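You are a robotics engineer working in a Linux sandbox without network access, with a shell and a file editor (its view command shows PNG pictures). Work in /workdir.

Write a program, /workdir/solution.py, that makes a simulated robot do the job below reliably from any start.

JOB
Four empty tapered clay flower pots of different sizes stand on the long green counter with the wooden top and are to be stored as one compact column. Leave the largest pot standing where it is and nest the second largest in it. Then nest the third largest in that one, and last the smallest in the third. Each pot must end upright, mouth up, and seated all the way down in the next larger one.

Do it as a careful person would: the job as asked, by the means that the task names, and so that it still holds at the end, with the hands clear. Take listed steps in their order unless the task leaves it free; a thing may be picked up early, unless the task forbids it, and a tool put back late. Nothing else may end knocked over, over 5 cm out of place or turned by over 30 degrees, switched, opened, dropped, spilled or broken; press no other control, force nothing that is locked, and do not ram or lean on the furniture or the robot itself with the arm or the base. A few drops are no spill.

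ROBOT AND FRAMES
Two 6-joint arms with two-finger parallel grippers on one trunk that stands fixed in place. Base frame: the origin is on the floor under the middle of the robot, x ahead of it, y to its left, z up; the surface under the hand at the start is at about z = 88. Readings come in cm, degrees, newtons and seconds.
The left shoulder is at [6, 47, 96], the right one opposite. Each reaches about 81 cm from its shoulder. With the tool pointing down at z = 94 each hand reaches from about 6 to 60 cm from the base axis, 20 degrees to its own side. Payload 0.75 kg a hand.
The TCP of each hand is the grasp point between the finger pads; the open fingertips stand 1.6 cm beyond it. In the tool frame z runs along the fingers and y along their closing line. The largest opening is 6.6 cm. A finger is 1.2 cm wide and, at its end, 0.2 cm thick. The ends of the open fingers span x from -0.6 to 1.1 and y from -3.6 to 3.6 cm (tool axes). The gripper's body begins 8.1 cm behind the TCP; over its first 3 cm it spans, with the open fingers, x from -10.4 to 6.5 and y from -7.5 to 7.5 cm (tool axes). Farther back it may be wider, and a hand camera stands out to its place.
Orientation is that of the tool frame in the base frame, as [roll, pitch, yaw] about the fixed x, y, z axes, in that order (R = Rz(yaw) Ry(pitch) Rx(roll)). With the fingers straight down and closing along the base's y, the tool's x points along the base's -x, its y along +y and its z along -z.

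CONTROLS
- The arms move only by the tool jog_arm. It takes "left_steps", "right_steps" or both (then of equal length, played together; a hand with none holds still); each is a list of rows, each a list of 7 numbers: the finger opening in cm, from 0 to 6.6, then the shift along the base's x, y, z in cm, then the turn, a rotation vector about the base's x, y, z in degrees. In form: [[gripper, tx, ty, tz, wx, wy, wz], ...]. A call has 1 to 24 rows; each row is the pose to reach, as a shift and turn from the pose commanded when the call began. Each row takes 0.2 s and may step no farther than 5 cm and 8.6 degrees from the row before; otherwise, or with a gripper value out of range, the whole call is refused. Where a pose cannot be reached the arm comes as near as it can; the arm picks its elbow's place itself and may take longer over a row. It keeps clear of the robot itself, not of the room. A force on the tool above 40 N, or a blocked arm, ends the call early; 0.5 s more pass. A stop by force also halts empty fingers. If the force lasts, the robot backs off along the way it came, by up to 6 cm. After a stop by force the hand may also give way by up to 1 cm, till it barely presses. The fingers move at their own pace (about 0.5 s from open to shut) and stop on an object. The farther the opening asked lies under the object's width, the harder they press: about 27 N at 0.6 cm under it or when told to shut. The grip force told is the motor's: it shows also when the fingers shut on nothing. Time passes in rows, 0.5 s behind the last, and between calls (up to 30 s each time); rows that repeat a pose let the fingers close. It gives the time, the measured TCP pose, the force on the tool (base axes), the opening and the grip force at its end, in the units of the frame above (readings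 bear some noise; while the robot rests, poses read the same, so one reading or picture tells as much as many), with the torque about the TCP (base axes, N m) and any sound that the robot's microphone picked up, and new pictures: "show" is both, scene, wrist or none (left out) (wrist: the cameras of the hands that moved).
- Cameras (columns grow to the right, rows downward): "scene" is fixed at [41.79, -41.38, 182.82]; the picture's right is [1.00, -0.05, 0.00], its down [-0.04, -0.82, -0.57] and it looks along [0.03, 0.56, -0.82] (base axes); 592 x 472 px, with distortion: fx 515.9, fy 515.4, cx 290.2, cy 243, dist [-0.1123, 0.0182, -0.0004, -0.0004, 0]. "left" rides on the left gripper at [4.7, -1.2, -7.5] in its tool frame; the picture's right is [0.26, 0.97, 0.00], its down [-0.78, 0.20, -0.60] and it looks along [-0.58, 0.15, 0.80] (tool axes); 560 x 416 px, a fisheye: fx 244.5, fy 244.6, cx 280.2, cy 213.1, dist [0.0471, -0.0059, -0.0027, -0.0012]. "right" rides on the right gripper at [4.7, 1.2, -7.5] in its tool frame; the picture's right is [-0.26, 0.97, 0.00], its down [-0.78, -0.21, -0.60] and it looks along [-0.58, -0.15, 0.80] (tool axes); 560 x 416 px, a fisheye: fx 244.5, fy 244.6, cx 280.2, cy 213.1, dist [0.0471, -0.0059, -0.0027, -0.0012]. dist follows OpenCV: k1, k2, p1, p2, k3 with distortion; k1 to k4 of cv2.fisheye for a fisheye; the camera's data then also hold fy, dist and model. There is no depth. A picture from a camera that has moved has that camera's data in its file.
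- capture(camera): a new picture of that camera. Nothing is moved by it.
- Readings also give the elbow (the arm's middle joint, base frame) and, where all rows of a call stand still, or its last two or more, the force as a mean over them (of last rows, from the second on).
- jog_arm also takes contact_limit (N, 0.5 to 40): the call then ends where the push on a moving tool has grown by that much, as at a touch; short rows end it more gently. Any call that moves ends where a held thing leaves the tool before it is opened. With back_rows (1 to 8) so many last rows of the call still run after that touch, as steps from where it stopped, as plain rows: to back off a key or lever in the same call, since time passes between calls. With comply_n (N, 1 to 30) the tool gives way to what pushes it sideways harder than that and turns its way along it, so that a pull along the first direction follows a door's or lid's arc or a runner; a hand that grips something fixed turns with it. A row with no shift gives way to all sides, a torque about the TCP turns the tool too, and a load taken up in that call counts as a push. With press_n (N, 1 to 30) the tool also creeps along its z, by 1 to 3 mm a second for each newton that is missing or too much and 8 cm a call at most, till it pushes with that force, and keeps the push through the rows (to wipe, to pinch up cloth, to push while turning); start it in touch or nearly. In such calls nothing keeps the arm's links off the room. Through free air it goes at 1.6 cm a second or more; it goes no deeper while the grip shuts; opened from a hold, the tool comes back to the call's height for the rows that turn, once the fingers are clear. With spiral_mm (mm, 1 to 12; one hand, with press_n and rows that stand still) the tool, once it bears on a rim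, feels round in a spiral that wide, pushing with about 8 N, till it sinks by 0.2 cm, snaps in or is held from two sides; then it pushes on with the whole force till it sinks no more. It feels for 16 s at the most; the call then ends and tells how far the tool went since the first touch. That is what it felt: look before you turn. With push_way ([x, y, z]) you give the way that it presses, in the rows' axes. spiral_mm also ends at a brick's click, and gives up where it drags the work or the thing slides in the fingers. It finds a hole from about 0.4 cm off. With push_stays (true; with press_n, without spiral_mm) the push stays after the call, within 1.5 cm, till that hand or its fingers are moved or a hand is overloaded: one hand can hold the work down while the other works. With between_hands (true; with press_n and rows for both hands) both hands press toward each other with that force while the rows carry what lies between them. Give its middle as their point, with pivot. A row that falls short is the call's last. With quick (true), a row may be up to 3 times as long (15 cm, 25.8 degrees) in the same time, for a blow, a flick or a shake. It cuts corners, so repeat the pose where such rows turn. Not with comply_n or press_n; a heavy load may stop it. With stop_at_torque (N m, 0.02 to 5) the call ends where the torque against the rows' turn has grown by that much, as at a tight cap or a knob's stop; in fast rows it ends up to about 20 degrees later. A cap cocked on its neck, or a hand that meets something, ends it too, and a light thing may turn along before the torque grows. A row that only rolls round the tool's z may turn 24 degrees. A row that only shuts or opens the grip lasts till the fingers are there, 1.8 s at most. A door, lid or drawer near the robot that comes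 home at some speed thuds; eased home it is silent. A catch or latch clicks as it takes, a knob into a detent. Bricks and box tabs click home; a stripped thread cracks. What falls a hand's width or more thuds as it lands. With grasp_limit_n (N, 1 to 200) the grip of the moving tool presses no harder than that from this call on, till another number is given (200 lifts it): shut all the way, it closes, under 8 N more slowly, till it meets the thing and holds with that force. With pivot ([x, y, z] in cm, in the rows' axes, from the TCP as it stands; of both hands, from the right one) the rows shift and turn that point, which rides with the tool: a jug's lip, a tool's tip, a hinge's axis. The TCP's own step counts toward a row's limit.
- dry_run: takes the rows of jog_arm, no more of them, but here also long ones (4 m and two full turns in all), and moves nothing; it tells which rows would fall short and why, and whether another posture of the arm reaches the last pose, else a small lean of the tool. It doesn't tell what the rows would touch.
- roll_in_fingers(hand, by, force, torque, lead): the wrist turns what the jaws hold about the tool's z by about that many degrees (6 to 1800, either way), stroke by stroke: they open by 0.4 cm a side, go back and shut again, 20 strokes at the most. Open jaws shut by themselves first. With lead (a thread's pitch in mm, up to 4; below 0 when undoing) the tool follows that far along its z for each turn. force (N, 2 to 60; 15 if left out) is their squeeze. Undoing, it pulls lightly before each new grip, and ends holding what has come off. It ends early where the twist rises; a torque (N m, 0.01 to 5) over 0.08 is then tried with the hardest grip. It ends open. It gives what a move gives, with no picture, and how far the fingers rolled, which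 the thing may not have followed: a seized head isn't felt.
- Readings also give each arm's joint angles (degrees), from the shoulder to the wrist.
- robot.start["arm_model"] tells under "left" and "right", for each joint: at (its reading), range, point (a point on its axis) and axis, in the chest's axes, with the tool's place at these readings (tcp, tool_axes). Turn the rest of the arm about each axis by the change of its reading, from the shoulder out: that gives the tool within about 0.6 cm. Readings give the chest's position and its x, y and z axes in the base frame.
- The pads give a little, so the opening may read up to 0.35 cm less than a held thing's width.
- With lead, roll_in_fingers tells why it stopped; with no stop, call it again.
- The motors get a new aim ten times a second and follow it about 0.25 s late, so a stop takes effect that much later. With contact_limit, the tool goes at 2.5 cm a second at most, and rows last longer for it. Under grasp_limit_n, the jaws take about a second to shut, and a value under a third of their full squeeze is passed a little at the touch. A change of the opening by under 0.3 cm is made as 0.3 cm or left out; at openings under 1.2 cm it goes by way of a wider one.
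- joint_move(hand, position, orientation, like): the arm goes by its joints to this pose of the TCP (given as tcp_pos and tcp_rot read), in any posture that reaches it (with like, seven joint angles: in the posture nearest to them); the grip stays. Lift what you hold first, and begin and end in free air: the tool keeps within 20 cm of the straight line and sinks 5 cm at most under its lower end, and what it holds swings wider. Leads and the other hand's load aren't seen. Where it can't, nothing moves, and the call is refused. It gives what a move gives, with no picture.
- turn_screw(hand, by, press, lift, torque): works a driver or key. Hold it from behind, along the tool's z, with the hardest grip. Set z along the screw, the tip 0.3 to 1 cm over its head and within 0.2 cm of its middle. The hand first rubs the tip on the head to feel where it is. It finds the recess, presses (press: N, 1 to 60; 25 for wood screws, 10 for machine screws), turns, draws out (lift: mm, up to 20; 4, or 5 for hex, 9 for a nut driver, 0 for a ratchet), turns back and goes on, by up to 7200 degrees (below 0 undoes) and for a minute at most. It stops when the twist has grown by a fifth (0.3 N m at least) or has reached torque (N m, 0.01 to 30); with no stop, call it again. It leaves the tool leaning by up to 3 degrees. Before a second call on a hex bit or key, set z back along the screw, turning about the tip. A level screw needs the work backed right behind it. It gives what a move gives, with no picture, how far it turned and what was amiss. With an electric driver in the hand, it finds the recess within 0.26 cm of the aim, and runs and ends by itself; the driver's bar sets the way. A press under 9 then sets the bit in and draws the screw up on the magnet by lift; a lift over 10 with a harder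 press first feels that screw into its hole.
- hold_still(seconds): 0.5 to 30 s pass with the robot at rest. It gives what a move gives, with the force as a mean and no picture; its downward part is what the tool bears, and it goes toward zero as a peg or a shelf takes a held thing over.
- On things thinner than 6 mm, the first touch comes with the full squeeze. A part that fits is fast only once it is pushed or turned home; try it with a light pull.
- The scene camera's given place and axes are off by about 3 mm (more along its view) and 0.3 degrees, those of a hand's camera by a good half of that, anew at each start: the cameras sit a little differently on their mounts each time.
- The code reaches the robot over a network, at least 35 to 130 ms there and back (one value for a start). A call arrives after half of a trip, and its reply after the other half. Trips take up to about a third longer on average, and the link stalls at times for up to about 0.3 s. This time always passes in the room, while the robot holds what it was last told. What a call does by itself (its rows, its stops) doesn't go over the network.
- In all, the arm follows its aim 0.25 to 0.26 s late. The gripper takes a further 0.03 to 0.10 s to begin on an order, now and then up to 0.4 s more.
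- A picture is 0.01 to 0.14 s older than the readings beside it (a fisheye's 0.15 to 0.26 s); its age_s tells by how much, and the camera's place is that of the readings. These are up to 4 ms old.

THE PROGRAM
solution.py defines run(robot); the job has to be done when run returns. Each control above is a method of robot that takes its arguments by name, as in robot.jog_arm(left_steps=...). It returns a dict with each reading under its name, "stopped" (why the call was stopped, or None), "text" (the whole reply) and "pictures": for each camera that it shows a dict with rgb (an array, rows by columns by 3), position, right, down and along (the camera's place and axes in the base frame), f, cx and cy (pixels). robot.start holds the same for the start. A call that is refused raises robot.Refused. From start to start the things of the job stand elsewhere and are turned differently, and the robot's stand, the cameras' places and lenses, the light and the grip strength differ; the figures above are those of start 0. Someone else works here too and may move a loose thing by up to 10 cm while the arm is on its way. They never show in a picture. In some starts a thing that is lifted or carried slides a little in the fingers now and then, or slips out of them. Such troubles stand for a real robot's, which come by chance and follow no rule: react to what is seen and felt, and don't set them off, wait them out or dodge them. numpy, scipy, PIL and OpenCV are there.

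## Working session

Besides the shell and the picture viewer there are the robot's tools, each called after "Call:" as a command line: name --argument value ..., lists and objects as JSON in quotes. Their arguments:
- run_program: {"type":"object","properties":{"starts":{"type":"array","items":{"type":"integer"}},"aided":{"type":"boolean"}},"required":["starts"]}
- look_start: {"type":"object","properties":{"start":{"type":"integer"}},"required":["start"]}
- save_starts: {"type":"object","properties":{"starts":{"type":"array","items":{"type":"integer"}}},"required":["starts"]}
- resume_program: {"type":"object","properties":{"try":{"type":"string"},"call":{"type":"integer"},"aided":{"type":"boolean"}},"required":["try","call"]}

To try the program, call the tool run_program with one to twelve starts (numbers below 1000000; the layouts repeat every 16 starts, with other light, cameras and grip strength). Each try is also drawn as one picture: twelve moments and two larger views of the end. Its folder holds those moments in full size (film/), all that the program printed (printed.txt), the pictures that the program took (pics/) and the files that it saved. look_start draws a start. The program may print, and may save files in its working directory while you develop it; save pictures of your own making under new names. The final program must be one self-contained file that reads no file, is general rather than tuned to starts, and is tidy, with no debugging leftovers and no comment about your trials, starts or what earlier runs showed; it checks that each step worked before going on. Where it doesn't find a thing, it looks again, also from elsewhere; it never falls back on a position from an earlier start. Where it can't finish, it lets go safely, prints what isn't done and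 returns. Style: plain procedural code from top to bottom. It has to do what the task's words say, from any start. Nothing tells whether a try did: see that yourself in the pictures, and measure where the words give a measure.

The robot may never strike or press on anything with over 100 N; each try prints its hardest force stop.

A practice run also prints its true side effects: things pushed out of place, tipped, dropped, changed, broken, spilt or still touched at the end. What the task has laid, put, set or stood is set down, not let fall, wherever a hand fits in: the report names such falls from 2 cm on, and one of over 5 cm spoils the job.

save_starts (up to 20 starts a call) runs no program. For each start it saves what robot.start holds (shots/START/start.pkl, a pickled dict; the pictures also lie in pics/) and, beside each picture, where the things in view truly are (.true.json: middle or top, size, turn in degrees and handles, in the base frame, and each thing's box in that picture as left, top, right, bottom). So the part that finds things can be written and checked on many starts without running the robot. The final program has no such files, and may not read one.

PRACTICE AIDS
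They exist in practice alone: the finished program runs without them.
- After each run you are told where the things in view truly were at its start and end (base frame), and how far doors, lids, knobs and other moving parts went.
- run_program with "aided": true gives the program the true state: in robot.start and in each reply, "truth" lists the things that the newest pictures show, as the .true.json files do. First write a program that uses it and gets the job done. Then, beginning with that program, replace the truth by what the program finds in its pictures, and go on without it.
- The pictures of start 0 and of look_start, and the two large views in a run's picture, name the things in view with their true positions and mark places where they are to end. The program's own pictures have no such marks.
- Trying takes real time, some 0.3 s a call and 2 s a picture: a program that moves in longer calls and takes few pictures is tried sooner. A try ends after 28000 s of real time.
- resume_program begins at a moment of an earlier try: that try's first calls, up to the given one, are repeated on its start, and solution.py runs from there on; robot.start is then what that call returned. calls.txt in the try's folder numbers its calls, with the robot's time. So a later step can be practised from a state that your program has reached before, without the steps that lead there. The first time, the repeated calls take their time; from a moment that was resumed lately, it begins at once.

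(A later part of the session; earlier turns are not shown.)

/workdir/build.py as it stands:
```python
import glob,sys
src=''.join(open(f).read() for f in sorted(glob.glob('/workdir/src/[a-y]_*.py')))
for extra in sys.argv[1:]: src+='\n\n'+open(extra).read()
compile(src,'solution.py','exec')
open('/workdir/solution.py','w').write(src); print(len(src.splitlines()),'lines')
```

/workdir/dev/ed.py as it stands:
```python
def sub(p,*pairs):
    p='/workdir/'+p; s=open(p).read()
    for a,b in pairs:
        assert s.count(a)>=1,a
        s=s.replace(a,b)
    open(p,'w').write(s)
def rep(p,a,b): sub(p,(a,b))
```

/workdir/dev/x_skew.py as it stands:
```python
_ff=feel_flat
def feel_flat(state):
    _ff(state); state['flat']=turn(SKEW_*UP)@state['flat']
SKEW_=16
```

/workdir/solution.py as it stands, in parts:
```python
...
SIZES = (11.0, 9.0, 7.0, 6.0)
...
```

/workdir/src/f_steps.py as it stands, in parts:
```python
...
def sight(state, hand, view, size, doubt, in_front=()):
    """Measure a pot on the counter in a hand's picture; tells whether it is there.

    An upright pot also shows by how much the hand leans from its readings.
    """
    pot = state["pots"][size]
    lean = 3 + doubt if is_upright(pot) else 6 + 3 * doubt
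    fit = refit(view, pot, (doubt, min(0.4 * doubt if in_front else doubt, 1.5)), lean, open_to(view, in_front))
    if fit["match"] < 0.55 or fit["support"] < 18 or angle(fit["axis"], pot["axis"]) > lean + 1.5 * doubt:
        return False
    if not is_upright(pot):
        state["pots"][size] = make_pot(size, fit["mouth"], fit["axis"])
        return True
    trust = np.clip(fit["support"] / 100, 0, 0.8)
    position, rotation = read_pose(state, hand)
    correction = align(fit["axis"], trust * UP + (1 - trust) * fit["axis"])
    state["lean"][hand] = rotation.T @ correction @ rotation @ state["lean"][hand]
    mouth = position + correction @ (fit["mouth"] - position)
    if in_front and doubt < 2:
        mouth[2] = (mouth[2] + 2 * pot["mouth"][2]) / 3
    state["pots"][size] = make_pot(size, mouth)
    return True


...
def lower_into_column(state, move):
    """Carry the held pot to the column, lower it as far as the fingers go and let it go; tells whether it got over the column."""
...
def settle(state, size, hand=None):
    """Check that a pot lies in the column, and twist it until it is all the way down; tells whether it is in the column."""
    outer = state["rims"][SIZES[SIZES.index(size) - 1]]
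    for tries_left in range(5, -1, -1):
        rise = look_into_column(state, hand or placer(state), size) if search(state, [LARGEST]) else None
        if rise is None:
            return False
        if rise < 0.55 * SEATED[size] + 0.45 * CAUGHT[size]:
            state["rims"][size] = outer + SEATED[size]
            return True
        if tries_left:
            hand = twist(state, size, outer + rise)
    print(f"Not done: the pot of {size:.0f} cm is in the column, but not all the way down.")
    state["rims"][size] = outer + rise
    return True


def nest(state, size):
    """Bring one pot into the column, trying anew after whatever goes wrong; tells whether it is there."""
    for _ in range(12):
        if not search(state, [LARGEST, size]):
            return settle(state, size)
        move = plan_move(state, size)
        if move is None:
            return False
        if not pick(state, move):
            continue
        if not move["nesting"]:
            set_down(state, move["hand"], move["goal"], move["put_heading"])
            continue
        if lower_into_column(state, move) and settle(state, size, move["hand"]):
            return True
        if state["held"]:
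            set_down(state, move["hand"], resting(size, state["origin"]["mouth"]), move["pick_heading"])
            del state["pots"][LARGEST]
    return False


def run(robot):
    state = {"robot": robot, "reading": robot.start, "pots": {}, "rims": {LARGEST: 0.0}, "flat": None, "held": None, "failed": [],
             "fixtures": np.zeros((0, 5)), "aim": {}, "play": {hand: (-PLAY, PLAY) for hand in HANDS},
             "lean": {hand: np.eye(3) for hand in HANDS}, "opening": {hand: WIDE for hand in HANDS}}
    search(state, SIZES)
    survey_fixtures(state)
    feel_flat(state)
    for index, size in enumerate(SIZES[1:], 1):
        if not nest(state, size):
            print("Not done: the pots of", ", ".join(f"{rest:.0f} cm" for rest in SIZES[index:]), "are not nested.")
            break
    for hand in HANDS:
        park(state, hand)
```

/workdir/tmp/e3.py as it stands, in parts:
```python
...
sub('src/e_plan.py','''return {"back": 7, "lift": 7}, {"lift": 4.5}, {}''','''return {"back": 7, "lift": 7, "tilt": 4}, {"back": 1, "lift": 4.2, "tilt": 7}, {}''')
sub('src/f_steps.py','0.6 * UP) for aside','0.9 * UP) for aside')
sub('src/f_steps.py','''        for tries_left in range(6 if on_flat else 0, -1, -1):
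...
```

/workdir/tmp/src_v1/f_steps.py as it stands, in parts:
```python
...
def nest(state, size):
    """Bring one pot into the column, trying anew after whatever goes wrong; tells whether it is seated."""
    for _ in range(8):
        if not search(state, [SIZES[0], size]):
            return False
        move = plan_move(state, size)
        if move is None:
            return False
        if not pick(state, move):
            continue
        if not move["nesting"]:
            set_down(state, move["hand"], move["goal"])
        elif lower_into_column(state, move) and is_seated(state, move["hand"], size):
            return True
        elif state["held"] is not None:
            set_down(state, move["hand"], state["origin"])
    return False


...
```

Call:
run_program --starts '[5,8]' --aided true

```text
start 5: the program ran to its end; ended at 282 s after 179 calls; force stops 0; side effects: none; picture: runs/034_start5/film.png
truly, at the start (base frame, cm): clay pot middle [36.6, 15.0, 92.0], turned 40.0 degrees; clay pot middle [57.0, -12.5, 91.1], turned 159.0 degrees; clay pot top [36.6, 15.0, 88.5], turned 40.0 degrees; clay pot middle [38.8, -5.9, 90.7], turned 25.0 degrees; clay pot top [57.0, -12.5, 88.5], turned 159.0 degrees; clay pot middle [54.9, 0.4, 92.9], turned -89.0 degrees
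truly, at the end (base frame, cm): clay pot middle [54.6, 0.9, 92.9], turned 50.0 degrees; clay pot top [54.6, 0.9, 88.5], turned -85.0 degrees; clay pot middle [54.6, 0.9, 92.6], turned 140.0 degrees; clay pot top [54.6, 0.9, 89.4], turned 50.0 degrees; clay pot middle [54.6, 0.9, 93.9], turned 50.0 degrees; clay pot top [54.6, 0.9, 89.9], turned 140.0 degrees; slice of bread middle [37.4, -63.0, 88.7]; kettle lid middle [60.1, -53.5, 109.5], turned to -0.0 degrees (shut 0.0, open 82.0); kettle switch middle [50.4, -58.7, 91.8], turned to 0.0 degrees (shut 0.0, open 14.0); kettle middle [60.0, -56.3, 99.4], turned -90.0 degrees; kettle base middle [60.0, -53.2, 89.1], turned -90.0 degrees; slice of bread middle [37.4, -78.0, 88.7]
truly, parts that move: coffee mill crank turns from 0 (shut) to 360 (open) degrees: 0 at the start, 0 to 0 on the way, 0 at the end; kettle lid turns from 0 (shut) to 82 (open) degrees: -0 at the start, -0 to -0 on the way, -0 at the end; Bougies drawer slides from 0 (shut) to 409 (open) mm: 0 at the start, 0 to 0 on the way, 0 at the end; kettle switch turns from 0 (shut) to 14 (open) degrees: 0 at the start, 0 to 0 on the way, 0 at the end; Moules drawer slides from 0 (shut) to 409 (open) mm: 0 at the start, 0 to 0 on the way, 0 at the end; Bouchons drawer slides from 0 (shut) to 409 (open) mm: 0 at the start, 0 to 0 on the way, 0 at the end; Serviettes drawer slides from 0 (shut) to 409 (open) mm: 0 at the start, 0 to 0 on the way, 0 at the end
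9: belief of 9 off by [5. 3.]; 7: belief of 11 off by [4. 4.]; 6: belief of 6 off by [ 4. -3.];

start 8: the program ran to its end; ended at 196 s after 129 calls; force stops 0; side effects: none; picture: runs/034_start8/film.png
truly, at the start (base frame, cm): clay pot middle [32.8, 4.8, 92.0], turned -7.0 degrees; clay pot top [46.6, -5.0, 88.5], turned 82.0 degrees; clay pot middle [50.2, -28.8, 91.1], turned 179.0 degrees; clay pot top [32.8, 4.8, 88.5], turned -7.0 degrees; clay pot middle [36.1, -31.2, 90.7], turned -96.0 degrees; clay pot top [50.2, -28.8, 88.5], turned 179.0 degrees; batter jug middle [36.9, 39.8, 93.0], turned 30.0 degrees; waffle iron lid middle [47.8, 67.0, 98.0], turned to -0.0 degrees (shut 0.0, open 105.0); waffle iron middle [49.5, 67.0, 92.7], turned -90.0 degrees; coffee mill crank middle [65.6, -33.8, 109.5], turned to 0.0 degrees (shut 0.0, open 360.0); clay pot middle [46.6, -5.0, 92.9], turned 82.0 degrees; cream jug middle [62.6, 32.6, 94.0], turned 10.0 degrees
truly, at the end (base frame, cm): clay pot middle [46.8, -5.5, 92.9], turned -56.0 degrees; clay pot top [46.8, -5.5, 88.5], turned 79.0 degrees; clay pot middle [46.8, -5.5, 92.6], turned 169.0 degrees; clay pot top [46.8, -5.5, 89.4], turned -56.0 degrees; clay pot middle [46.8, -5.5, 94.0], turned -101.0 degrees; clay pot top [46.8, -5.5, 89.9], turned 169.0 degrees; batter jug middle [36.9, 39.8, 93.0], turned 30.0 degrees; waffle iron lid middle [47.8, 67.0, 98.0], turned to -0.0 degrees (shut 0.0, open 105.0); kettle lid middle [55.1, -68.5, 109.5], turned to -0.0 degrees (shut 0.0, open 82.0); waffle iron middle [49.5, 67.0, 92.7], turned -90.0 degrees; kettle switch middle [45.4, -73.7, 91.8], turned to 0.0 degrees (shut 0.0, open 14.0); coffee mill crank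 middle [65.6, -33.8, 109.5], turned to 0.0 degrees (shut 0.0, open 360.0); kettle middle [55.0, -71.3, 99.4], turned -90.0 degrees; slice of bread middle [32.4, -78.0, 88.7]; kettle base middle [55.0, -68.2, 89.1], turned -90.0 degrees; cream jug middle [62.6, 32.6, 94.0], turned 10.0 degrees
truly, parts that move: waffle iron lid turns from 0 (shut) to 105 (open) degrees: -0 at the start, -0 to -0 on the way, -0 at the end; coffee mill crank turns from 0 (shut) to 360 (open) degrees: 0 at the start, 0 to 0 on the way, 0 at the end; Bougies drawer slides from 0 (shut) to 409 (open) mm: 0 at the start, 0 to 0 on the way, 0 at the end; kettle lid turns from 0 (shut) to 82 (open) degrees: -0 at the start, -0 to -0 on the way, -0 at the end; Bouchons drawer slides from 0 (shut) to 409 (open) mm: 0 at the start, 0 to 0 on the way, 0 at the end; Moules drawer slides from 0 (shut) to 409 (open) mm: 0 at the start, 0 to 0 on the way, 0 at the end; Serviettes drawer slides from 0 (shut) to 409 (open) mm: 0 at the start, 0 to 0 on the way, 0 at the end; waffle iron switch turns from 0 (shut) to 48 (open) degrees: 0 at the start, 0 to 0 on the way, 0 at the end
9: belief of 9 off by [9. 0.]; 7: belief of 11 off by [ 5. -1.]; 6: belief of 6 off by [3. 6.];
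```

```bash
cd /workdir && python dev/sm.py 034; grep -h MOVED runs/034*/trace.txt | cut -c1-140; python build.py dev/x_skew.py dev/x_debug.py
```

```text
034_start5 L5 9:92.9 7:92.6 6:93.9 col 0.6cm 4deg pinches 10 moves 6 {'sightF': 1, 'pinchF': 2, 'moved': 1} 9: belief of 9 off by [5. 3.]; 7: belief of 11 off by [4. 4.]; 6: belief of 6 of
034_start8 L8 9:92.9 7:92.6 6:94.0 col 0.5cm -3deg pinches 6 moves 5 {'sightF': 2, 'pinchF': 2, 'moved': 1} 9: belief of 9 off by [9. 0.]; 7: belief of 11 off by [ 5. -1.]; 6: belief of 6 
#90 MOVED 11.0 [59.3 5.7 97.6] [54.7 0.2 97.9]  11:[54.6 0.9 92.9]t0y-85 9:[54.6 0.9 92.9]t0y50 7:[57.9 -12.3 91.3]t3y143 6:[38.8 -5.9 90.7]
#76 MOVED 11.0 [52.5 -6.2 97.3] [47.0 -5.2 97.9]  11:[46.8 -5.4 92.9]t0y80 9:[46.8 -5.4 92.9]t0y-55 7:[50.4 -28.9 91.2]t1y175 6:[36.1 -31.2 
1320 lines
```

Call:
run_program --starts '[8,13,2,12]' --aided true

```text
start 8: the program ran to its end; ended at 302 s after 180 calls; force stops 0; side effects: none; picture: runs/035_start8/film.png
truly, at the start (base frame, cm): clay pot middle [32.8, 4.8, 92.0], turned -7.0 degrees; clay pot top [46.6, -5.0, 88.5], turned 82.0 degrees; clay pot middle [50.2, -28.8, 91.1], turned 179.0 degrees; clay pot top [32.8, 4.8, 88.5], turned -7.0 degrees; clay pot middle [36.1, -31.2, 90.7], turned -96.0 degrees; clay pot top [50.2, -28.8, 88.5], turned 179.0 degrees; batter jug middle [36.9, 39.8, 93.0], turned 30.0 degrees; waffle iron lid middle [47.8, 67.0, 98.0], turned to -0.0 degrees (shut 0.0, open 105.0); waffle iron middle [49.5, 67.0, 92.7], turned -90.0 degrees; coffee mill crank middle [65.6, -33.8, 109.5], turned to 0.0 degrees (shut 0.0, open 360.0); clay pot middle [46.6, -5.0, 92.9], turned 82.0 degrees; cream jug middle [62.6, 32.6, 94.0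], turned 10.0 degrees
truly, at the end (base frame, cm): clay pot middle [47.5, -5.5, 92.9], turned -3.0 degrees; clay pot top [47.5, -5.5, 88.5], turned 87.0 degrees; clay pot middle [47.5, -5.5, 92.6], turned -138.0 degrees; clay pot top [47.5, -5.5, 89.4], turned -3.0 degrees; clay pot middle [47.5, -5.5, 93.9], turned -93.0 degrees; clay pot top [47.5, -5.5, 89.9], turned -138.0 degrees; batter jug middle [36.9, 39.8, 93.0], turned 30.0 degrees; waffle iron lid middle [47.8, 67.0, 98.0], turned to -0.0 degrees (shut 0.0, open 105.0); kettle lid middle [55.1, -68.5, 109.5], turned to -0.0 degrees (shut 0.0, open 82.0); waffle iron middle [49.5, 67.0, 92.7], turned -90.0 degrees; kettle switch middle [45.4, -73.7, 91.8], turned to 0.0 degrees (shut 0.0, open 14.0); coffee mill crank middle [65.6, -33.8, 109.5], turned to 0.0 degrees (shut 0.0, open 360.0); kettle middle [55.0, -71.3, 99.4], turned -90.0 degrees; slice of bread middle [32.4, -78.0, 88.7]; kettle base middle [55.0, -68.2, 89.1], turned -90.0 degrees; cream jug middle [62.6, 32.6, 94.0], turned 10.0 degrees
truly, parts that move: waffle iron lid turns from 0 (shut) to 105 (open) degrees: -0 at the start, -0 to -0 on the way, -0 at the end; coffee mill crank turns from 0 (shut) to 360 (open) degrees: 0 at the start, 0 to 0 on the way, 0 at the end; Bougies drawer slides from 0 (shut) to 409 (open) mm: 0 at the start, 0 to 0 on the way, 0 at the end; kettle lid turns from 0 (shut) to 82 (open) degrees: -0 at the start, -0 to -0 on the way, -0 at the end; Bouchons drawer slides from 0 (shut) to 409 (open) mm: 0 at the start, 0 to 0 on the way, 0 at the end; Moules drawer slides from 0 (shut) to 409 (open) mm: 0 at the start, 0 to 0 on the way, 0 at the end; Serviettes drawer slides from 0 (shut) to 409 (open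) mm: 0 at the start, 0 to 0 on the way, 0 at the end; waffle iron switch turns from 0 (shut) to 48 (open) degrees: 0 at the start, 0 to 0 on the way, 0 at the end

start 13: the program ran to its end; ended at 264 s after 162 calls; force stops 0; side effects: none; picture: runs/035_start13/film.png
truly, at the start (base frame, cm): clay pot middle [29.4, 4.8, 92.0], turned 1.0 degrees; clay pot middle [56.4, -30.0, 91.1], turned 97.0 degrees; clay pot top [29.4, 4.8, 88.5], turned 1.0 degrees; clay pot middle [39.9, -38.2, 90.7], turned -70.0 degrees; clay pot top [56.4, -30.0, 88.5], turned 97.0 degrees; waffle iron lid middle [47.8, 57.0, 98.0], turned to -0.0 degrees (shut 0.0, open 105.0); batter jug middle [36.9, 29.8, 93.0], turned 30.0 degrees; clay pot middle [48.3, -14.5, 92.9], turned 15.0 degrees; waffle iron middle [49.5, 57.0, 92.7], turned -90.0 degrees; coffee mill crank middle [65.5, -43.8, 109.5], turned to 0.0 degrees (shut 0.0, open 360.0)
truly, at the end (base frame, cm): clay pot middle [48.9, -14.4, 92.9], turned 28.0 degrees; clay pot top [48.9, -14.4, 88.5], turned 28.0 degrees; clay pot middle [48.9, -14.4, 92.6], turned 73.0 degrees; clay pot top [48.9, -14.4, 89.4], turned 28.0 degrees; clay pot middle [48.9, -14.4, 94.0], turned -62.0 degrees; clay pot top [48.9, -14.4, 89.9], turned 73.0 degrees; waffle iron lid middle [47.8, 57.0, 98.0], turned to -0.0 degrees (shut 0.0, open 105.0); batter jug middle [36.9, 29.8, 93.0], turned 30.0 degrees; waffle iron middle [49.5, 57.0, 92.7], turned -90.0 degrees; coffee mill crank middle [65.5, -43.8, 109.5], turned to 0.0 degrees (shut 0.0, open 360.0); kettle lid middle [55.1, -78.5, 109.5], turned to -0.0 degrees (shut 0.0, open 82.0); Bougies drawer middle [49.2, -45.0, 75.6], slid to 0.0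 (shut 0.0, open 40.9); clay pot middle [48.9, -14.4, 92.9], turned 28.0 degrees
truly, parts that move: waffle iron lid turns from 0 (shut) to 105 (open) degrees: -0 at the start, -0 to -0 on the way, -0 at the end; coffee mill crank turns from 0 (shut) to 360 (open) degrees: 0 at the start, 0 to 0 on the way, 0 at the end; Bougies drawer slides from 0 (shut) to 409 (open) mm: 0 at the start, 0 to 0 on the way, 0 at the end; kettle lid turns from 0 (shut) to 82 (open) degrees: -0 at the start, -0 to -0 on the way, -0 at the end; Bouchons drawer slides from 0 (shut) to 409 (open) mm: 0 at the start, 0 to 0 on the way, 0 at the end; waffle iron switch turns from 0 (shut) to 48 (open) degrees: 0 at the start, 0 to 0 on the way, 0 at the end; kettle switch turns from 0 (shut) to 14 (open) degrees: 0 at the start, 0 to 0 on the way, 0 at the end

start 2: the program ran to its end; ended at 405 s after 254 calls; force stops 0; side effects: none; picture: runs/035_start2/film.png
truly, at the start (base frame, cm): clay pot middle [34.2, 8.9, 92.0], turned 96.0 degrees; clay pot middle [65.6, -35.4, 91.1], turned -61.0 degrees; clay pot top [34.2, 8.9, 88.5], turned 96.0 degrees; clay pot middle [47.5, -32.4, 90.7], turned 107.0 degrees; clay pot top [65.6, -35.4, 88.5], turned -61.0 degrees; batter jug middle [41.9, 39.8, 93.0], turned 30.0 degrees; waffle iron lid middle [52.8, 67.0, 98.0], turned to -0.0 degrees (shut 0.0, open 105.0); clay pot middle [53.8, -7.7, 92.9], turned 18.0 degrees; waffle iron middle [54.5, 67.0, 92.7], turned -90.0 degrees
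truly, at the end (base frame, cm): clay pot middle [54.3, -7.8, 92.9], turned 77.0 degrees; clay pot top [54.3, -7.8, 88.5], turned 32.0 degrees; clay pot middle [54.3, -7.8, 92.6], turned -13.0 degrees; clay pot top [54.3, -7.8, 89.4], turned 77.0 degrees; clay pot middle [54.3, -7.8, 94.0], turned 122.0 degrees; clay pot top [54.3, -7.8, 89.9], turned -13.0 degrees; batter jug middle [41.9, 39.8, 93.0], turned 30.0 degrees; waffle iron lid middle [52.8, 67.0, 98.0], turned to -0.0 degrees (shut 0.0, open 105.0); kettle lid middle [60.1, -68.5, 109.5], turned to -0.0 degrees (shut 0.0, open 82.0); waffle iron middle [54.5, 67.0, 92.7], turned -90.0 degrees; slice of bread middle [37.4, -78.0, 88.7]; kettle switch middle [50.4, -73.7, 91.8], turned to 0.0 degrees (shut 0.0, open 14.0); kettle middle [60.0, -71.3, 99.4], turned -90.0 degrees; coffee mill crank middle [70.6, -33.8, 109.5], turned to 0.0 degrees (shut 0.0, open 360.0)
truly, parts that move: waffle iron lid turns from 0 (shut) to 105 (open) degrees: -0 at the start, -0 to -0 on the way, -0 at the end; coffee mill crank turns from 0 (shut) to 360 (open) degrees: 0 at the start, 0 to 0 on the way, 0 at the end; Bougies drawer slides from 0 (shut) to 409 (open) mm: 0 at the start, 0 to 0 on the way, 0 at the end; Bouchons drawer slides from 0 (shut) to 409 (open) mm: 0 at the start, 0 to 0 on the way, 0 at the end; Serviettes drawer slides from 0 (shut) to 409 (open) mm: 0 at the start, 0 to 0 on the way, 0 at the end; Moules drawer slides from 0 (shut) to 409 (open) mm: 0 at the start, 0 to 0 on the way, 0 at the end; kettle lid turns from 0 (shut) to 82 (open) degrees: -0 at the start, -0 to -0 on the way, -0 at the end; kettle switch turns from 0 (shut) to 14 (open) degrees: 0 at the start, 0 to 0 on the way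, 0 at the end

start 12: the program ran to its end; ended at 319 s after 181 calls; force stops 0; side effects: none; picture: runs/035_start12/film.png
truly, at the start (base frame, cm): clay pot middle [29.8, 20.4, 92.0], turned 89.0 degrees; clay pot top [45.0, 6.1, 88.5], turned 110.0 degrees; clay pot middle [49.5, -16.7, 91.1], turned -134.0 degrees; clay pot top [29.8, 20.4, 88.5], turned 89.0 degrees; clay pot middle [28.7, -6.3, 90.7], turned -138.0 degrees; kettle lid middle [55.1, -58.5, 109.5], turned to -0.0 degrees (shut 0.0, open 82.0); clay pot middle [45.0, 6.1, 92.9], turned 110.0 degrees; kettle switch middle [45.3, -63.7, 91.8], turned to 0.0 degrees (shut 0.0, open 14.0); slice of bread middle [32.4, -68.0, 88.7]; kettle middle [55.0, -61.3, 99.4], turned -90.0 degrees; kettle base middle [55.0, -58.2, 89.1], turned -90.0 degrees; coffee mill crank middle [65.5, -23.8, 109.5], turned to 0.0 degrees (shut 0.0, open 360.0); slice of bread middle [32.4, -83.0, 88.7]
truly, at the end (base frame, cm): clay pot middle [45.1, 5.7, 92.9], turned 100.0 degrees; clay pot top [45.1, 5.7, 88.5], turned 100.0 degrees; clay pot middle [45.1, 5.7, 92.6], turned -80.0 degrees; clay pot top [45.1, 5.7, 89.4], turned 100.0 degrees; clay pot middle [45.1, 5.7, 93.9], turned -125.0 degrees; clay pot top [45.1, 5.8, 89.9], turned -80.0 degrees; kettle lid middle [55.1, -58.5, 109.5], turned to -0.0 degrees (shut 0.0, open 82.0); kettle switch middle [45.3, -63.7, 91.8], turned to 0.0 degrees (shut 0.0, open 14.0); slice of bread middle [32.4, -68.0, 88.7]; kettle middle [55.0, -61.3, 99.4], turned -90.0 degrees; kettle base middle [55.0, -58.2, 89.1], turned -90.0 degrees; slice of bread middle [32.4, -83.0, 88.7]; coffee mill crank middle [65.5, -23.8, 109.5], turned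 to 0.0 degrees (shut 0.0, open 360.0)
truly, parts that move: kettle lid turns from 0 (shut) to 82 (open) degrees: -0 at the start, -0 to -0 on the way, -0 at the end; kettle switch turns from 0 (shut) to 14 (open) degrees: 0 at the start, 0 to 0 on the way, 0 at the end; coffee mill crank turns from 0 (shut) to 360 (open) degrees: 0 at the start, 0 to 0 on the way, 0 at the end; waffle iron lid turns from 0 (shut) to 105 (open) degrees: -0 at the start, -0 to -0 on the way, -0 at the end; Bougies drawer slides from 0 (shut) to 409 (open) mm: 0 at the start, 0 to 0 on the way, 0 at the end; Bouchons drawer slides from 0 (shut) to 409 (open) mm: 0 at the start, 0 to 0 on the way, 0 at the end; Serviettes drawer slides from 0 (shut) to 409 (open) mm: 0 at the start, 0 to 0 on the way, 0 at the end; Moules drawer slides from 0 (shut) to 409 (open) mm: 0 at the start, 0 to 0 on the way, 0 at the end
```

```bash
cd /workdir && python dev/sm.py 035; for r in runs/035*; do echo $r; grep -h "look_into_column:\|plan_pinch" $r/trace.txt | cut -c1-120; done
```

```text
035_start2 L2 9:92.9 7:92.6 6:94.0 col 0.5cm 14deg pinches 10 moves 4 {'slip': 1, 'followF': 1, 'travelF': 1, 'twist': 20} 
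035_start8 L8 9:92.9 7:92.6 6:93.9 col 1.0cm 5deg pinches 6 moves 3 {'twist': 16} 
035_start12 L12 9:92.9 7:92.6 6:93.9 col 0.4cm -10deg pinches 6 moves 3 {'twist': 16} 
035_start13 L13 9:92.9 7:92.6 6:94.0 col 0.6cm 13deg pinches 8 moves 3 {'twist': 8} 
runs/035_start12
#6 plan_pinch: left c7 t21 h-60
#57 look_into_column: 9.0 -0.32 true [-0.1 -0.1 -0.2] col [45.0 5.8]y99 t0 dyaw 16
#57 plan_pinch: left c31 t15 h-48
#73 look_into_column: 9.0 -0.37 true [0.0 -0.1 -0.2] col [45.0 5.8]y100 t0 dyaw -13
#73 plan_pinch: left c32 t15 h-48
#88 look_into_column: 9.0 -0.97 true [0.0 0.0 -0.9] col [45.1 5.8]y100 t0 dyaw 0
#120 look_into_column: 7.0 -0.45 true [-0.1 -0.1 -1.2] col [45.1 5.8]y99 t2 dyaw 10
#120 plan_pinch: left c31 t15 h-48
#137 look_into_column: 7.0 -0.30 true [0.1 -0.1 -1.2] col [45.1 5.7]y101 t1 dyaw -20
#137 plan_pinch: left c31 t15 h-48
#151 look_into_column: 7.0 -1.25 true [0.0 0.0 -2.1] col [45.1 5.7]y100 t0 dyaw 0
#178 look_into_column: 6.0 0.75 true [0.0 0.0 -1.2] col [45.1 5.7]y100 t0 dyaw 0
runs/035_start13
#9 plan_pinch: right c7 t21 h42
#53 look_into_column: 9.0 -0.37 true [0.0 0.0 -0.2] col [48.6 -14.2]y22 t0 dyaw 16
#53 plan_pinch: right c24 t12 h36
#67 look_into_column: 9.0 -0.27 true [0.1 0.1 -0.2] col [48.9 -14.3]y27 t0 dyaw -17
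#67 plan_pinch: right c24 t12 h36
#84 look_into_column: 9.0 -1.02 true [0.0 0.0 -0.9] col [48.9 -14.2]y27 t0 dyaw 0
#119 look_into_column: 7.0 -1.20 true [0.0 0.0 -2.1] col [48.9 -14.4]y27 t0 dyaw 0
#159 look_into_column: 6.0 0.85 true [0.0 0.0 -1.2] col [48.9 -14.4]y28 t1 dyaw 0
runs/035_start2
#5 plan_pinch: right c12 t30 h66
#68 look_into_column: 9.0 -0.32 true [0.0 0.0 -0.2] col [54.2 -7.1]y27 t0 dyaw 19
#68 plan_pinch: right c61 t30 h36
#84 look_into_column: 9.0 -0.32 true [-0.1 -0.1 -0.2] col [54.2 -7.3]y28 t0 dyaw -10
#84 plan_pinch: right c61 t30 h36
#101 look_into_column: 9.0 -0.82 true [0.0 0.0 -0.9] col [54.1 -7.3]y28 t0 dyaw 0
#163 look_into_column: 7.0 -0.40 true [-0.1 0.1 -1.2] col [54.2 -7.5]y27 t1 dyaw 16
#163 plan_pinch: right c57 t27 h36
#177 look_into_column: 7.0 -0.40 true [0.0 -0.2 -1.2] col [54.2 -7.6]y29 t2 dyaw -13
#177 plan_pinch: right c56 t27 h36
#192 look_into_column: 7.0 -1.25 true [0.0 0.1 -2.1] col [54.2 -7.7]y29 t0 dyaw 0
#236 look_into_column: 6.0 1.70 true [0.0 0.1 -0.4] col [54.3 -7.7]y30 t1 dyaw 15
#236 plan_pinch: right c61 t30 h36
#251 look_into_column: 6.0 0.90 true [0.0 0.0 -1.2] col [54.3 -7.8]y32 t0 dyaw 0
runs/035_start8
#4 plan_pinch: right c8 t21 h12
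#48 look_into_column: 9.0 -0.17 true [0.1 0.0 -0.2] col [46.8 -5.4]y80 t0 dyaw 17
#48 plan_pinch: right c38 t18 h48
#62 look_into_column: 9.0 -0.22 true [0.0 0.1 -0.2] col [47.3 -5.3]y86 t0 dyaw -16
#62 plan_pinch: right c43 t21 h48
#77 look_into_column: 9.0 -0.97 true [0.0 0.0 -0.9] col [47.3 -5.3]y85 t0 dyaw 0
#110 look_into_column: 7.0 -0.55 true [-0.1 0.0 -1.2] col [47.3 -5.5]y86 t2 dyaw 10
#110 plan_pinch: right c38 t18 h42
#125 look_into_column: 7.0 -0.25 true [0.0 0.1 -1.2] col [47.4 -5.5]y87 t1 dyaw -20
#125 plan_pinch: right c38 t18 h42
#140 look_into_column: 7.0 -1.25 true [0.0 0.0 -2.1] col [47.5 -5.5]y87 t0 dyaw 0
#177 look_into_column: 6.0 0.80 true [0.0 0.0 -1.2] col [47.5 -5.5]y87 t0 dyaw 0
```

```bash
cd /workdir && python - <<'E'
import sys; sys.path.insert(0,'dev')
from ed import rep as sub
sub('src/f_steps.py','''    """Check that a pot lies in the column, and twist it until it is all the way down; tells whether it is in the column."""''',
'''    """Look at a pot in the column and twist it until it is all the way down; tells whether it is. None if it is not there."""''')
sub('src/f_steps.py','''        if rise is None:
            return False
        if rise <''','''        if rise is None:
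            return None
        if rise <''')
sub('src/f_steps.py','''    print(f"Not done: the pot of {size:.0f} cm is in the column, but not all the way down.")
    state["rims"][size] = outer + rise
    return True
''','''    return False
''')
sub('src/f_steps.py','''        if lower_into_column(state, move) and settle(state, size, move["hand"]):
            return True
''','''        seated = settle(state, size, move["hand"]) if lower_into_column(state, move) else None
        if seated is not None:
            return seated
''')
sub('src/f_steps.py','trying anew after whatever goes wrong; tells whether it is there.','trying anew after whatever goes wrong; tells whether it is seated.')
sub('src/f_steps.py','''            print("Not done: the pots of", ", ".join(f"{rest:.0f} cm" for rest in SIZES[index:]), "are not nested.")
''','''            for rest in SIZES[index:]:
                print(f"Not done: the pot of {rest:.0f} cm is not seated in the column.")
''')
E
python build.py; awk 'length>130{print FILENAME":"FNR": "length}' src/*.py; python -m pyflakes solution.py 2>&1 | head; python - <<'E'
import ast,re
s=open('/workdir/solution.py').read(); t=ast.parse(s)
names=[n.name for n in t.body if isinstance(n,ast.FunctionDef)]+[x.id for n in t.body if isinstance(n,ast.Assign) for tt in n.targets for x in ast.walk(tt) if isinstance(x,ast.Name)]
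print([n for n in names if len(re.findall(r'\b'+n+r'\b',s))<2])
print('no doc',[n.name for n in t.body if isinstance(n,ast.FunctionDef) and not ast.get_docstring(n)])
for f in t.body:
    if isinstance(f,ast.FunctionDef):
        st={x.id for x in ast.walk(f) if isinstance(x,ast.Name) and isinstance(x.ctx,ast.Store)}|{a.arg for a in f.args.args}
        ld={x.id for x in ast.walk(f) if isinstance(x,ast.Name) and isinstance(x.ctx,ast.Load)}
        if st-ld-{'_'}: print(f.name,st-ld)
E
```

```text
1228 lines
src/a_head.py:48: 131
src/a_head.py:151: 134
src/b_vision.py:225: 140
src/b_vision.py:247: 143
src/b_vision.py:255: 131
src/b_vision.py:276: 138
src/c_mill.py:25: 133
src/e_plan.py:138: 135
src/e_plan.py:166: 145
src/e_plan.py:177: 162
src/e_plan.py:191: 139
src/e_plan.py:242: 131
src/f_steps.py:224: 145
src/f_steps.py:278: 135
python3.13: No module named pyflakes
[]
no doc ['unit', 'level', 'turn', 'turn_between', 'angle', 'grid', 'span', 'make_pot', 'middle_of', 'is_upright', 'in_tool', 'project', 'sample', 'paint', 'paint_pot', 'pose_of', 'read_pose', 'shifted', 'subdivide', 'hand_view', 'scene_view', 'crowding', 'grazing', 'back_off', 'run']
```

```bash
cd /workdir && awk 'length>120{print FILENAME":"FNR": "$0}' src/*.py | sed 's/^src\///' | cut -c1-200; python -m black --version 2>&1 | tail -1
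```

```text
a_head.py:48: MILL = np.array([[-7.5, -7.5, 1.6, 108, 111], [-5, -7, 1.6, 108, 111], [-4, -3.5, 1.6, 108.5, 110.5], [-3.5, 0, 1.6, 108.3, 110.7],
a_head.py:67:                  [0.2, -2.6, -4.5, 2.2], [0.2, 2.6, -4.5, 2.2], [0, -5, -9.5, 2.8], [0, 0, -9.5, 2.8], [0, 5, -9.5, 2.8],
a_head.py:151:     return np.stack([x_from + x * (x_to - x_from), side * (opening / 2 + y_from + y * (y_to - y_from)), heights[:, None] + 0 * x], -1)
b_vision.py:90:     edge = np.arccos(np.clip((top[0] + slope * (rise + top[1])) / (np.linalg.norm(aside, axis=-1, keepdims=True) + 1e-9), -1, 1))
b_vision.py:215:     mouths = pot["mouth"] + grid(span(doubt[0], doubt[0] / 7), span(doubt[0], doubt[0] / 7), span(doubt[1], doubt[1] / 2))
b_vision.py:225:             starts.append(make_pot(pot["size"], base["mouth"] + 0.3 * dice.normal(size=3) * np.minimum([doubt[0], doubt[0], doubt[1]], 1.5),
b_vision.py:247:         rings = [project(view, ring(dict(column, size=size), 1 - (1.1 * WALL + inset) / size, -height / size, 72)) for inset in (0, -0.8, 0.8)]
b_vision.py:255:     """Search the whole counter for upright and lying pots; gives them by size, with the known ones that nothing speaks against."""
b_vision.py:276:                     fits.append(dict(resting(size, middle_of(pot), pot["axis"]), score=colour + 0.5 * pot["match"] - unlikely - discount))
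b_vision.py:279:         apart = all(gap(middle_of(pot), middle_of(other)) > 0.4 * (pot["size"] + other["size"]) for other in found.values())
c_mill.py:25:         return np.vstack([grid([13.3], [-6.4 - grow, 6.4 + grow], np.arange(92, 114, 3.0)), grid([13.3], span(4, 2), [90.2 - grow])])
c_mill.py:43:     for slack, spread in ((1.3, 1.0), (1.1, 0.8), (0.9, 0.5), (0.7, 0.35), (0.6, 0.25), (0.5, 0.15), (0.4, 0.1), (0.4, 0.05)):
d_arm.py:11:     shoulder = np.arccos(wrist[..., 2] / stretch) - np.arctan2(FOREARM * np.sin(elbow), UPPER_ARM + FOREARM * np.cos(elbow))
d_arm.py:21:     return SHOULDER[hand] + upper_arm.apply(UPPER_ARM * UP) + forearm.apply(FOREARM * UP) + HAND_LENGTH * tool[:, 2], tool
d_arm.py:56:     poses = subdivide([start] + [(position, rotation @ state["lean"][hand].T) for position, rotation in path], step, 5.0)
d_arm.py:114:     """The tool's rotation that points down the axis, tilted toward the heading, with the fingers closing across both."""
e_plan.py:12:             rows.append([*(pot["mouth"] - depth * size * pot["axis"])[:2], radius * size, 0, ring(pot, 1, 0)[:, 2].max()])
e_plan.py:61:     """The largest pot in the tool's frame when the fingers are inside a pot in it whose rim lies at the given height."""
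e_plan.py:69:     """The pose that puts a held pot where the given one is, with the pads along the heading; for one heading or many."""
e_plan.py:78:     """One pose or many, drawn back against the tool's tilt, lifted, drawn out along the fingers, shifted and tilted further."""
e_plan.py:80:     return pose[0] + shift + lift * UP - back * heading - out * pose[1][..., 2], turn(tilt * np.cross(heading, UP)) @ pose[1]
e_plan.py:84:     """The stations on the way to a grip: into the column, onto a collar, onto the foot of a lying pot, or into its mouth."""
e_plan.py:128:     """The stations of a pot that goes into the column: foot first over the rim, through the mouth, and near its seat."""
e_plan.py:135:     fingers = np.vstack([finger_points(side, LOOSE, np.arange(FINGERTIP[2], -5, -0.15)) for side in (-1, 1)]).reshape(-1, 3)
e_plan.py:138:     return max(np.max(rim - points[np.abs(radii - (size - WALL) / 2) < WALL / 2, 2], initial=0) for size, rim in state["rims"].items())
e_plan.py:142:     """The grips that may take a pot to a goal, each as its tilt, the pot in the tool's frame and the opening before it."""
e_plan.py:151:     return 6 * sum(hand == move["hand"] and np.linalg.norm(held["mouth"] - move["held"]["mouth"]) < 1 for move in state["failed"])
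e_plan.py:164:             put_cost, put_heading = best_heading(hand, held, goal, stations, around_goal, flat, holding(held, pot, pick_heading))
e_plan.py:166:             moves.append({"cost": pick_cost + put_cost + tilt_cost + distrust(state, hand, held), "hand": hand, "held": held, "opening": opening,
e_plan.py:177:             moves.append({"cost": cost + tilt_cost * tilt + distrust(state, hand, held), "hand": hand, "held": held, "opening": opening, "pick_heading": heading})
e_plan.py:191:     far = [np.maximum(np.linalg.norm(level(places - SHOULDER[hand]), axis=1) - (62 if hand == placer(state) else 68), 0) for hand in HANDS]
e_plan.py:197:     """The next move of a pot: into the column, to a free place from which that goes better, or if it lies, nearer by."""
e_plan.py:212:                 options.append((move["cost"] + best_move(state, stop, resting(size, place))["cost"] + 15 + cramped, move))
e_plan.py:218:     """Take a hand to a pose by a way that keeps clear of things, and low if it carries a pot; tells whether it is there."""
e_plan.py:237:         costs = 1 + height + crowding(distance) + grazing(positions, rotations, held) + 0.3 * strain(hand, positions, rotations)
e_plan.py:242:     return reach(state, hand, [(positions[index, k], rotations[index, k]) for k in (7, 15, 23)], 0.8, 3.0 if held is None else 2.0)
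f_steps.py:38:     state["pots"] = {size: known[size] if size in known and np.linalg.norm(known[size]["mouth"] - pot["mouth"]) < 3 else pot
f_steps.py:43:     """Note the new place of any pot that the scene camera clearly shows elsewhere, leaving out the one in the fingers."""
f_steps.py:52:     stations = [("scene",), ("parked",), ("right", [30, -25, 118], [1, 0.4, 0], 10), ("left", [30, 15, 118], [1, -0.5, 0], 10),
f_steps.py:115:         rotations = np.array([tilted(turn(aside * UP) @ heading, tilt) for tilt in range(15, 61, 5) for aside in span(30, 15)])
f_steps.py:117:         best = np.argmin(awkwardness(hand, (positions, rotations), [{}], obstacles(state, [LARGEST])) + 10 * rotations[:, 2, 2])
f_steps.py:146:         if gap(state["pots"][size]["mouth"], planned["mouth"]) > 3.5 or angle(state["pots"][size]["axis"], planned["axis"]) > 15:
f_steps.py:224:             if sight(state, hand, hand_view(state, hand), LARGEST, 1.4) and gap(state["origin"]["mouth"], state["pots"][LARGEST]["mouth"]) > 0.8:
f_steps.py:260:         goal, heading = resting(pot["size"], middle_of(pot), pot["axis"]), np.cross(hand_pose(state, hand)[1][:, 1], pot["axis"])
f_steps.py:264:     state["pots"][goal["size"]] = resting(goal["size"], middle_of(carried(state["held"], hand_pose(state, hand))), goal["axis"])
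f_steps.py:269:     """Carry the held pot to the column, lower it as far as the fingers go and let it go; tells whether it got over the column."""
f_steps.py:278:         return follow(state, hand, view) and sight(state, hand, view, LARGEST, doubt, [carried(state["held"], hand_pose(state, hand))])
f_steps.py:281:     arrived = carry(state, hand, shifted(withdrawn(seat(), back=9, lift=stations[0]["lift"], tilt=5), (3 + size / 2) * aside))
f_steps.py:316:     """Look at a pot in the column and twist it until it is all the way down; tells whether it is. None if it is not there."""
f_steps.py:353:     state = {"robot": robot, "reading": robot.start, "pots": {}, "rims": {LARGEST: 0.0}, "flat": None, "held": None, "failed": [],
python3.13: No module named black
```

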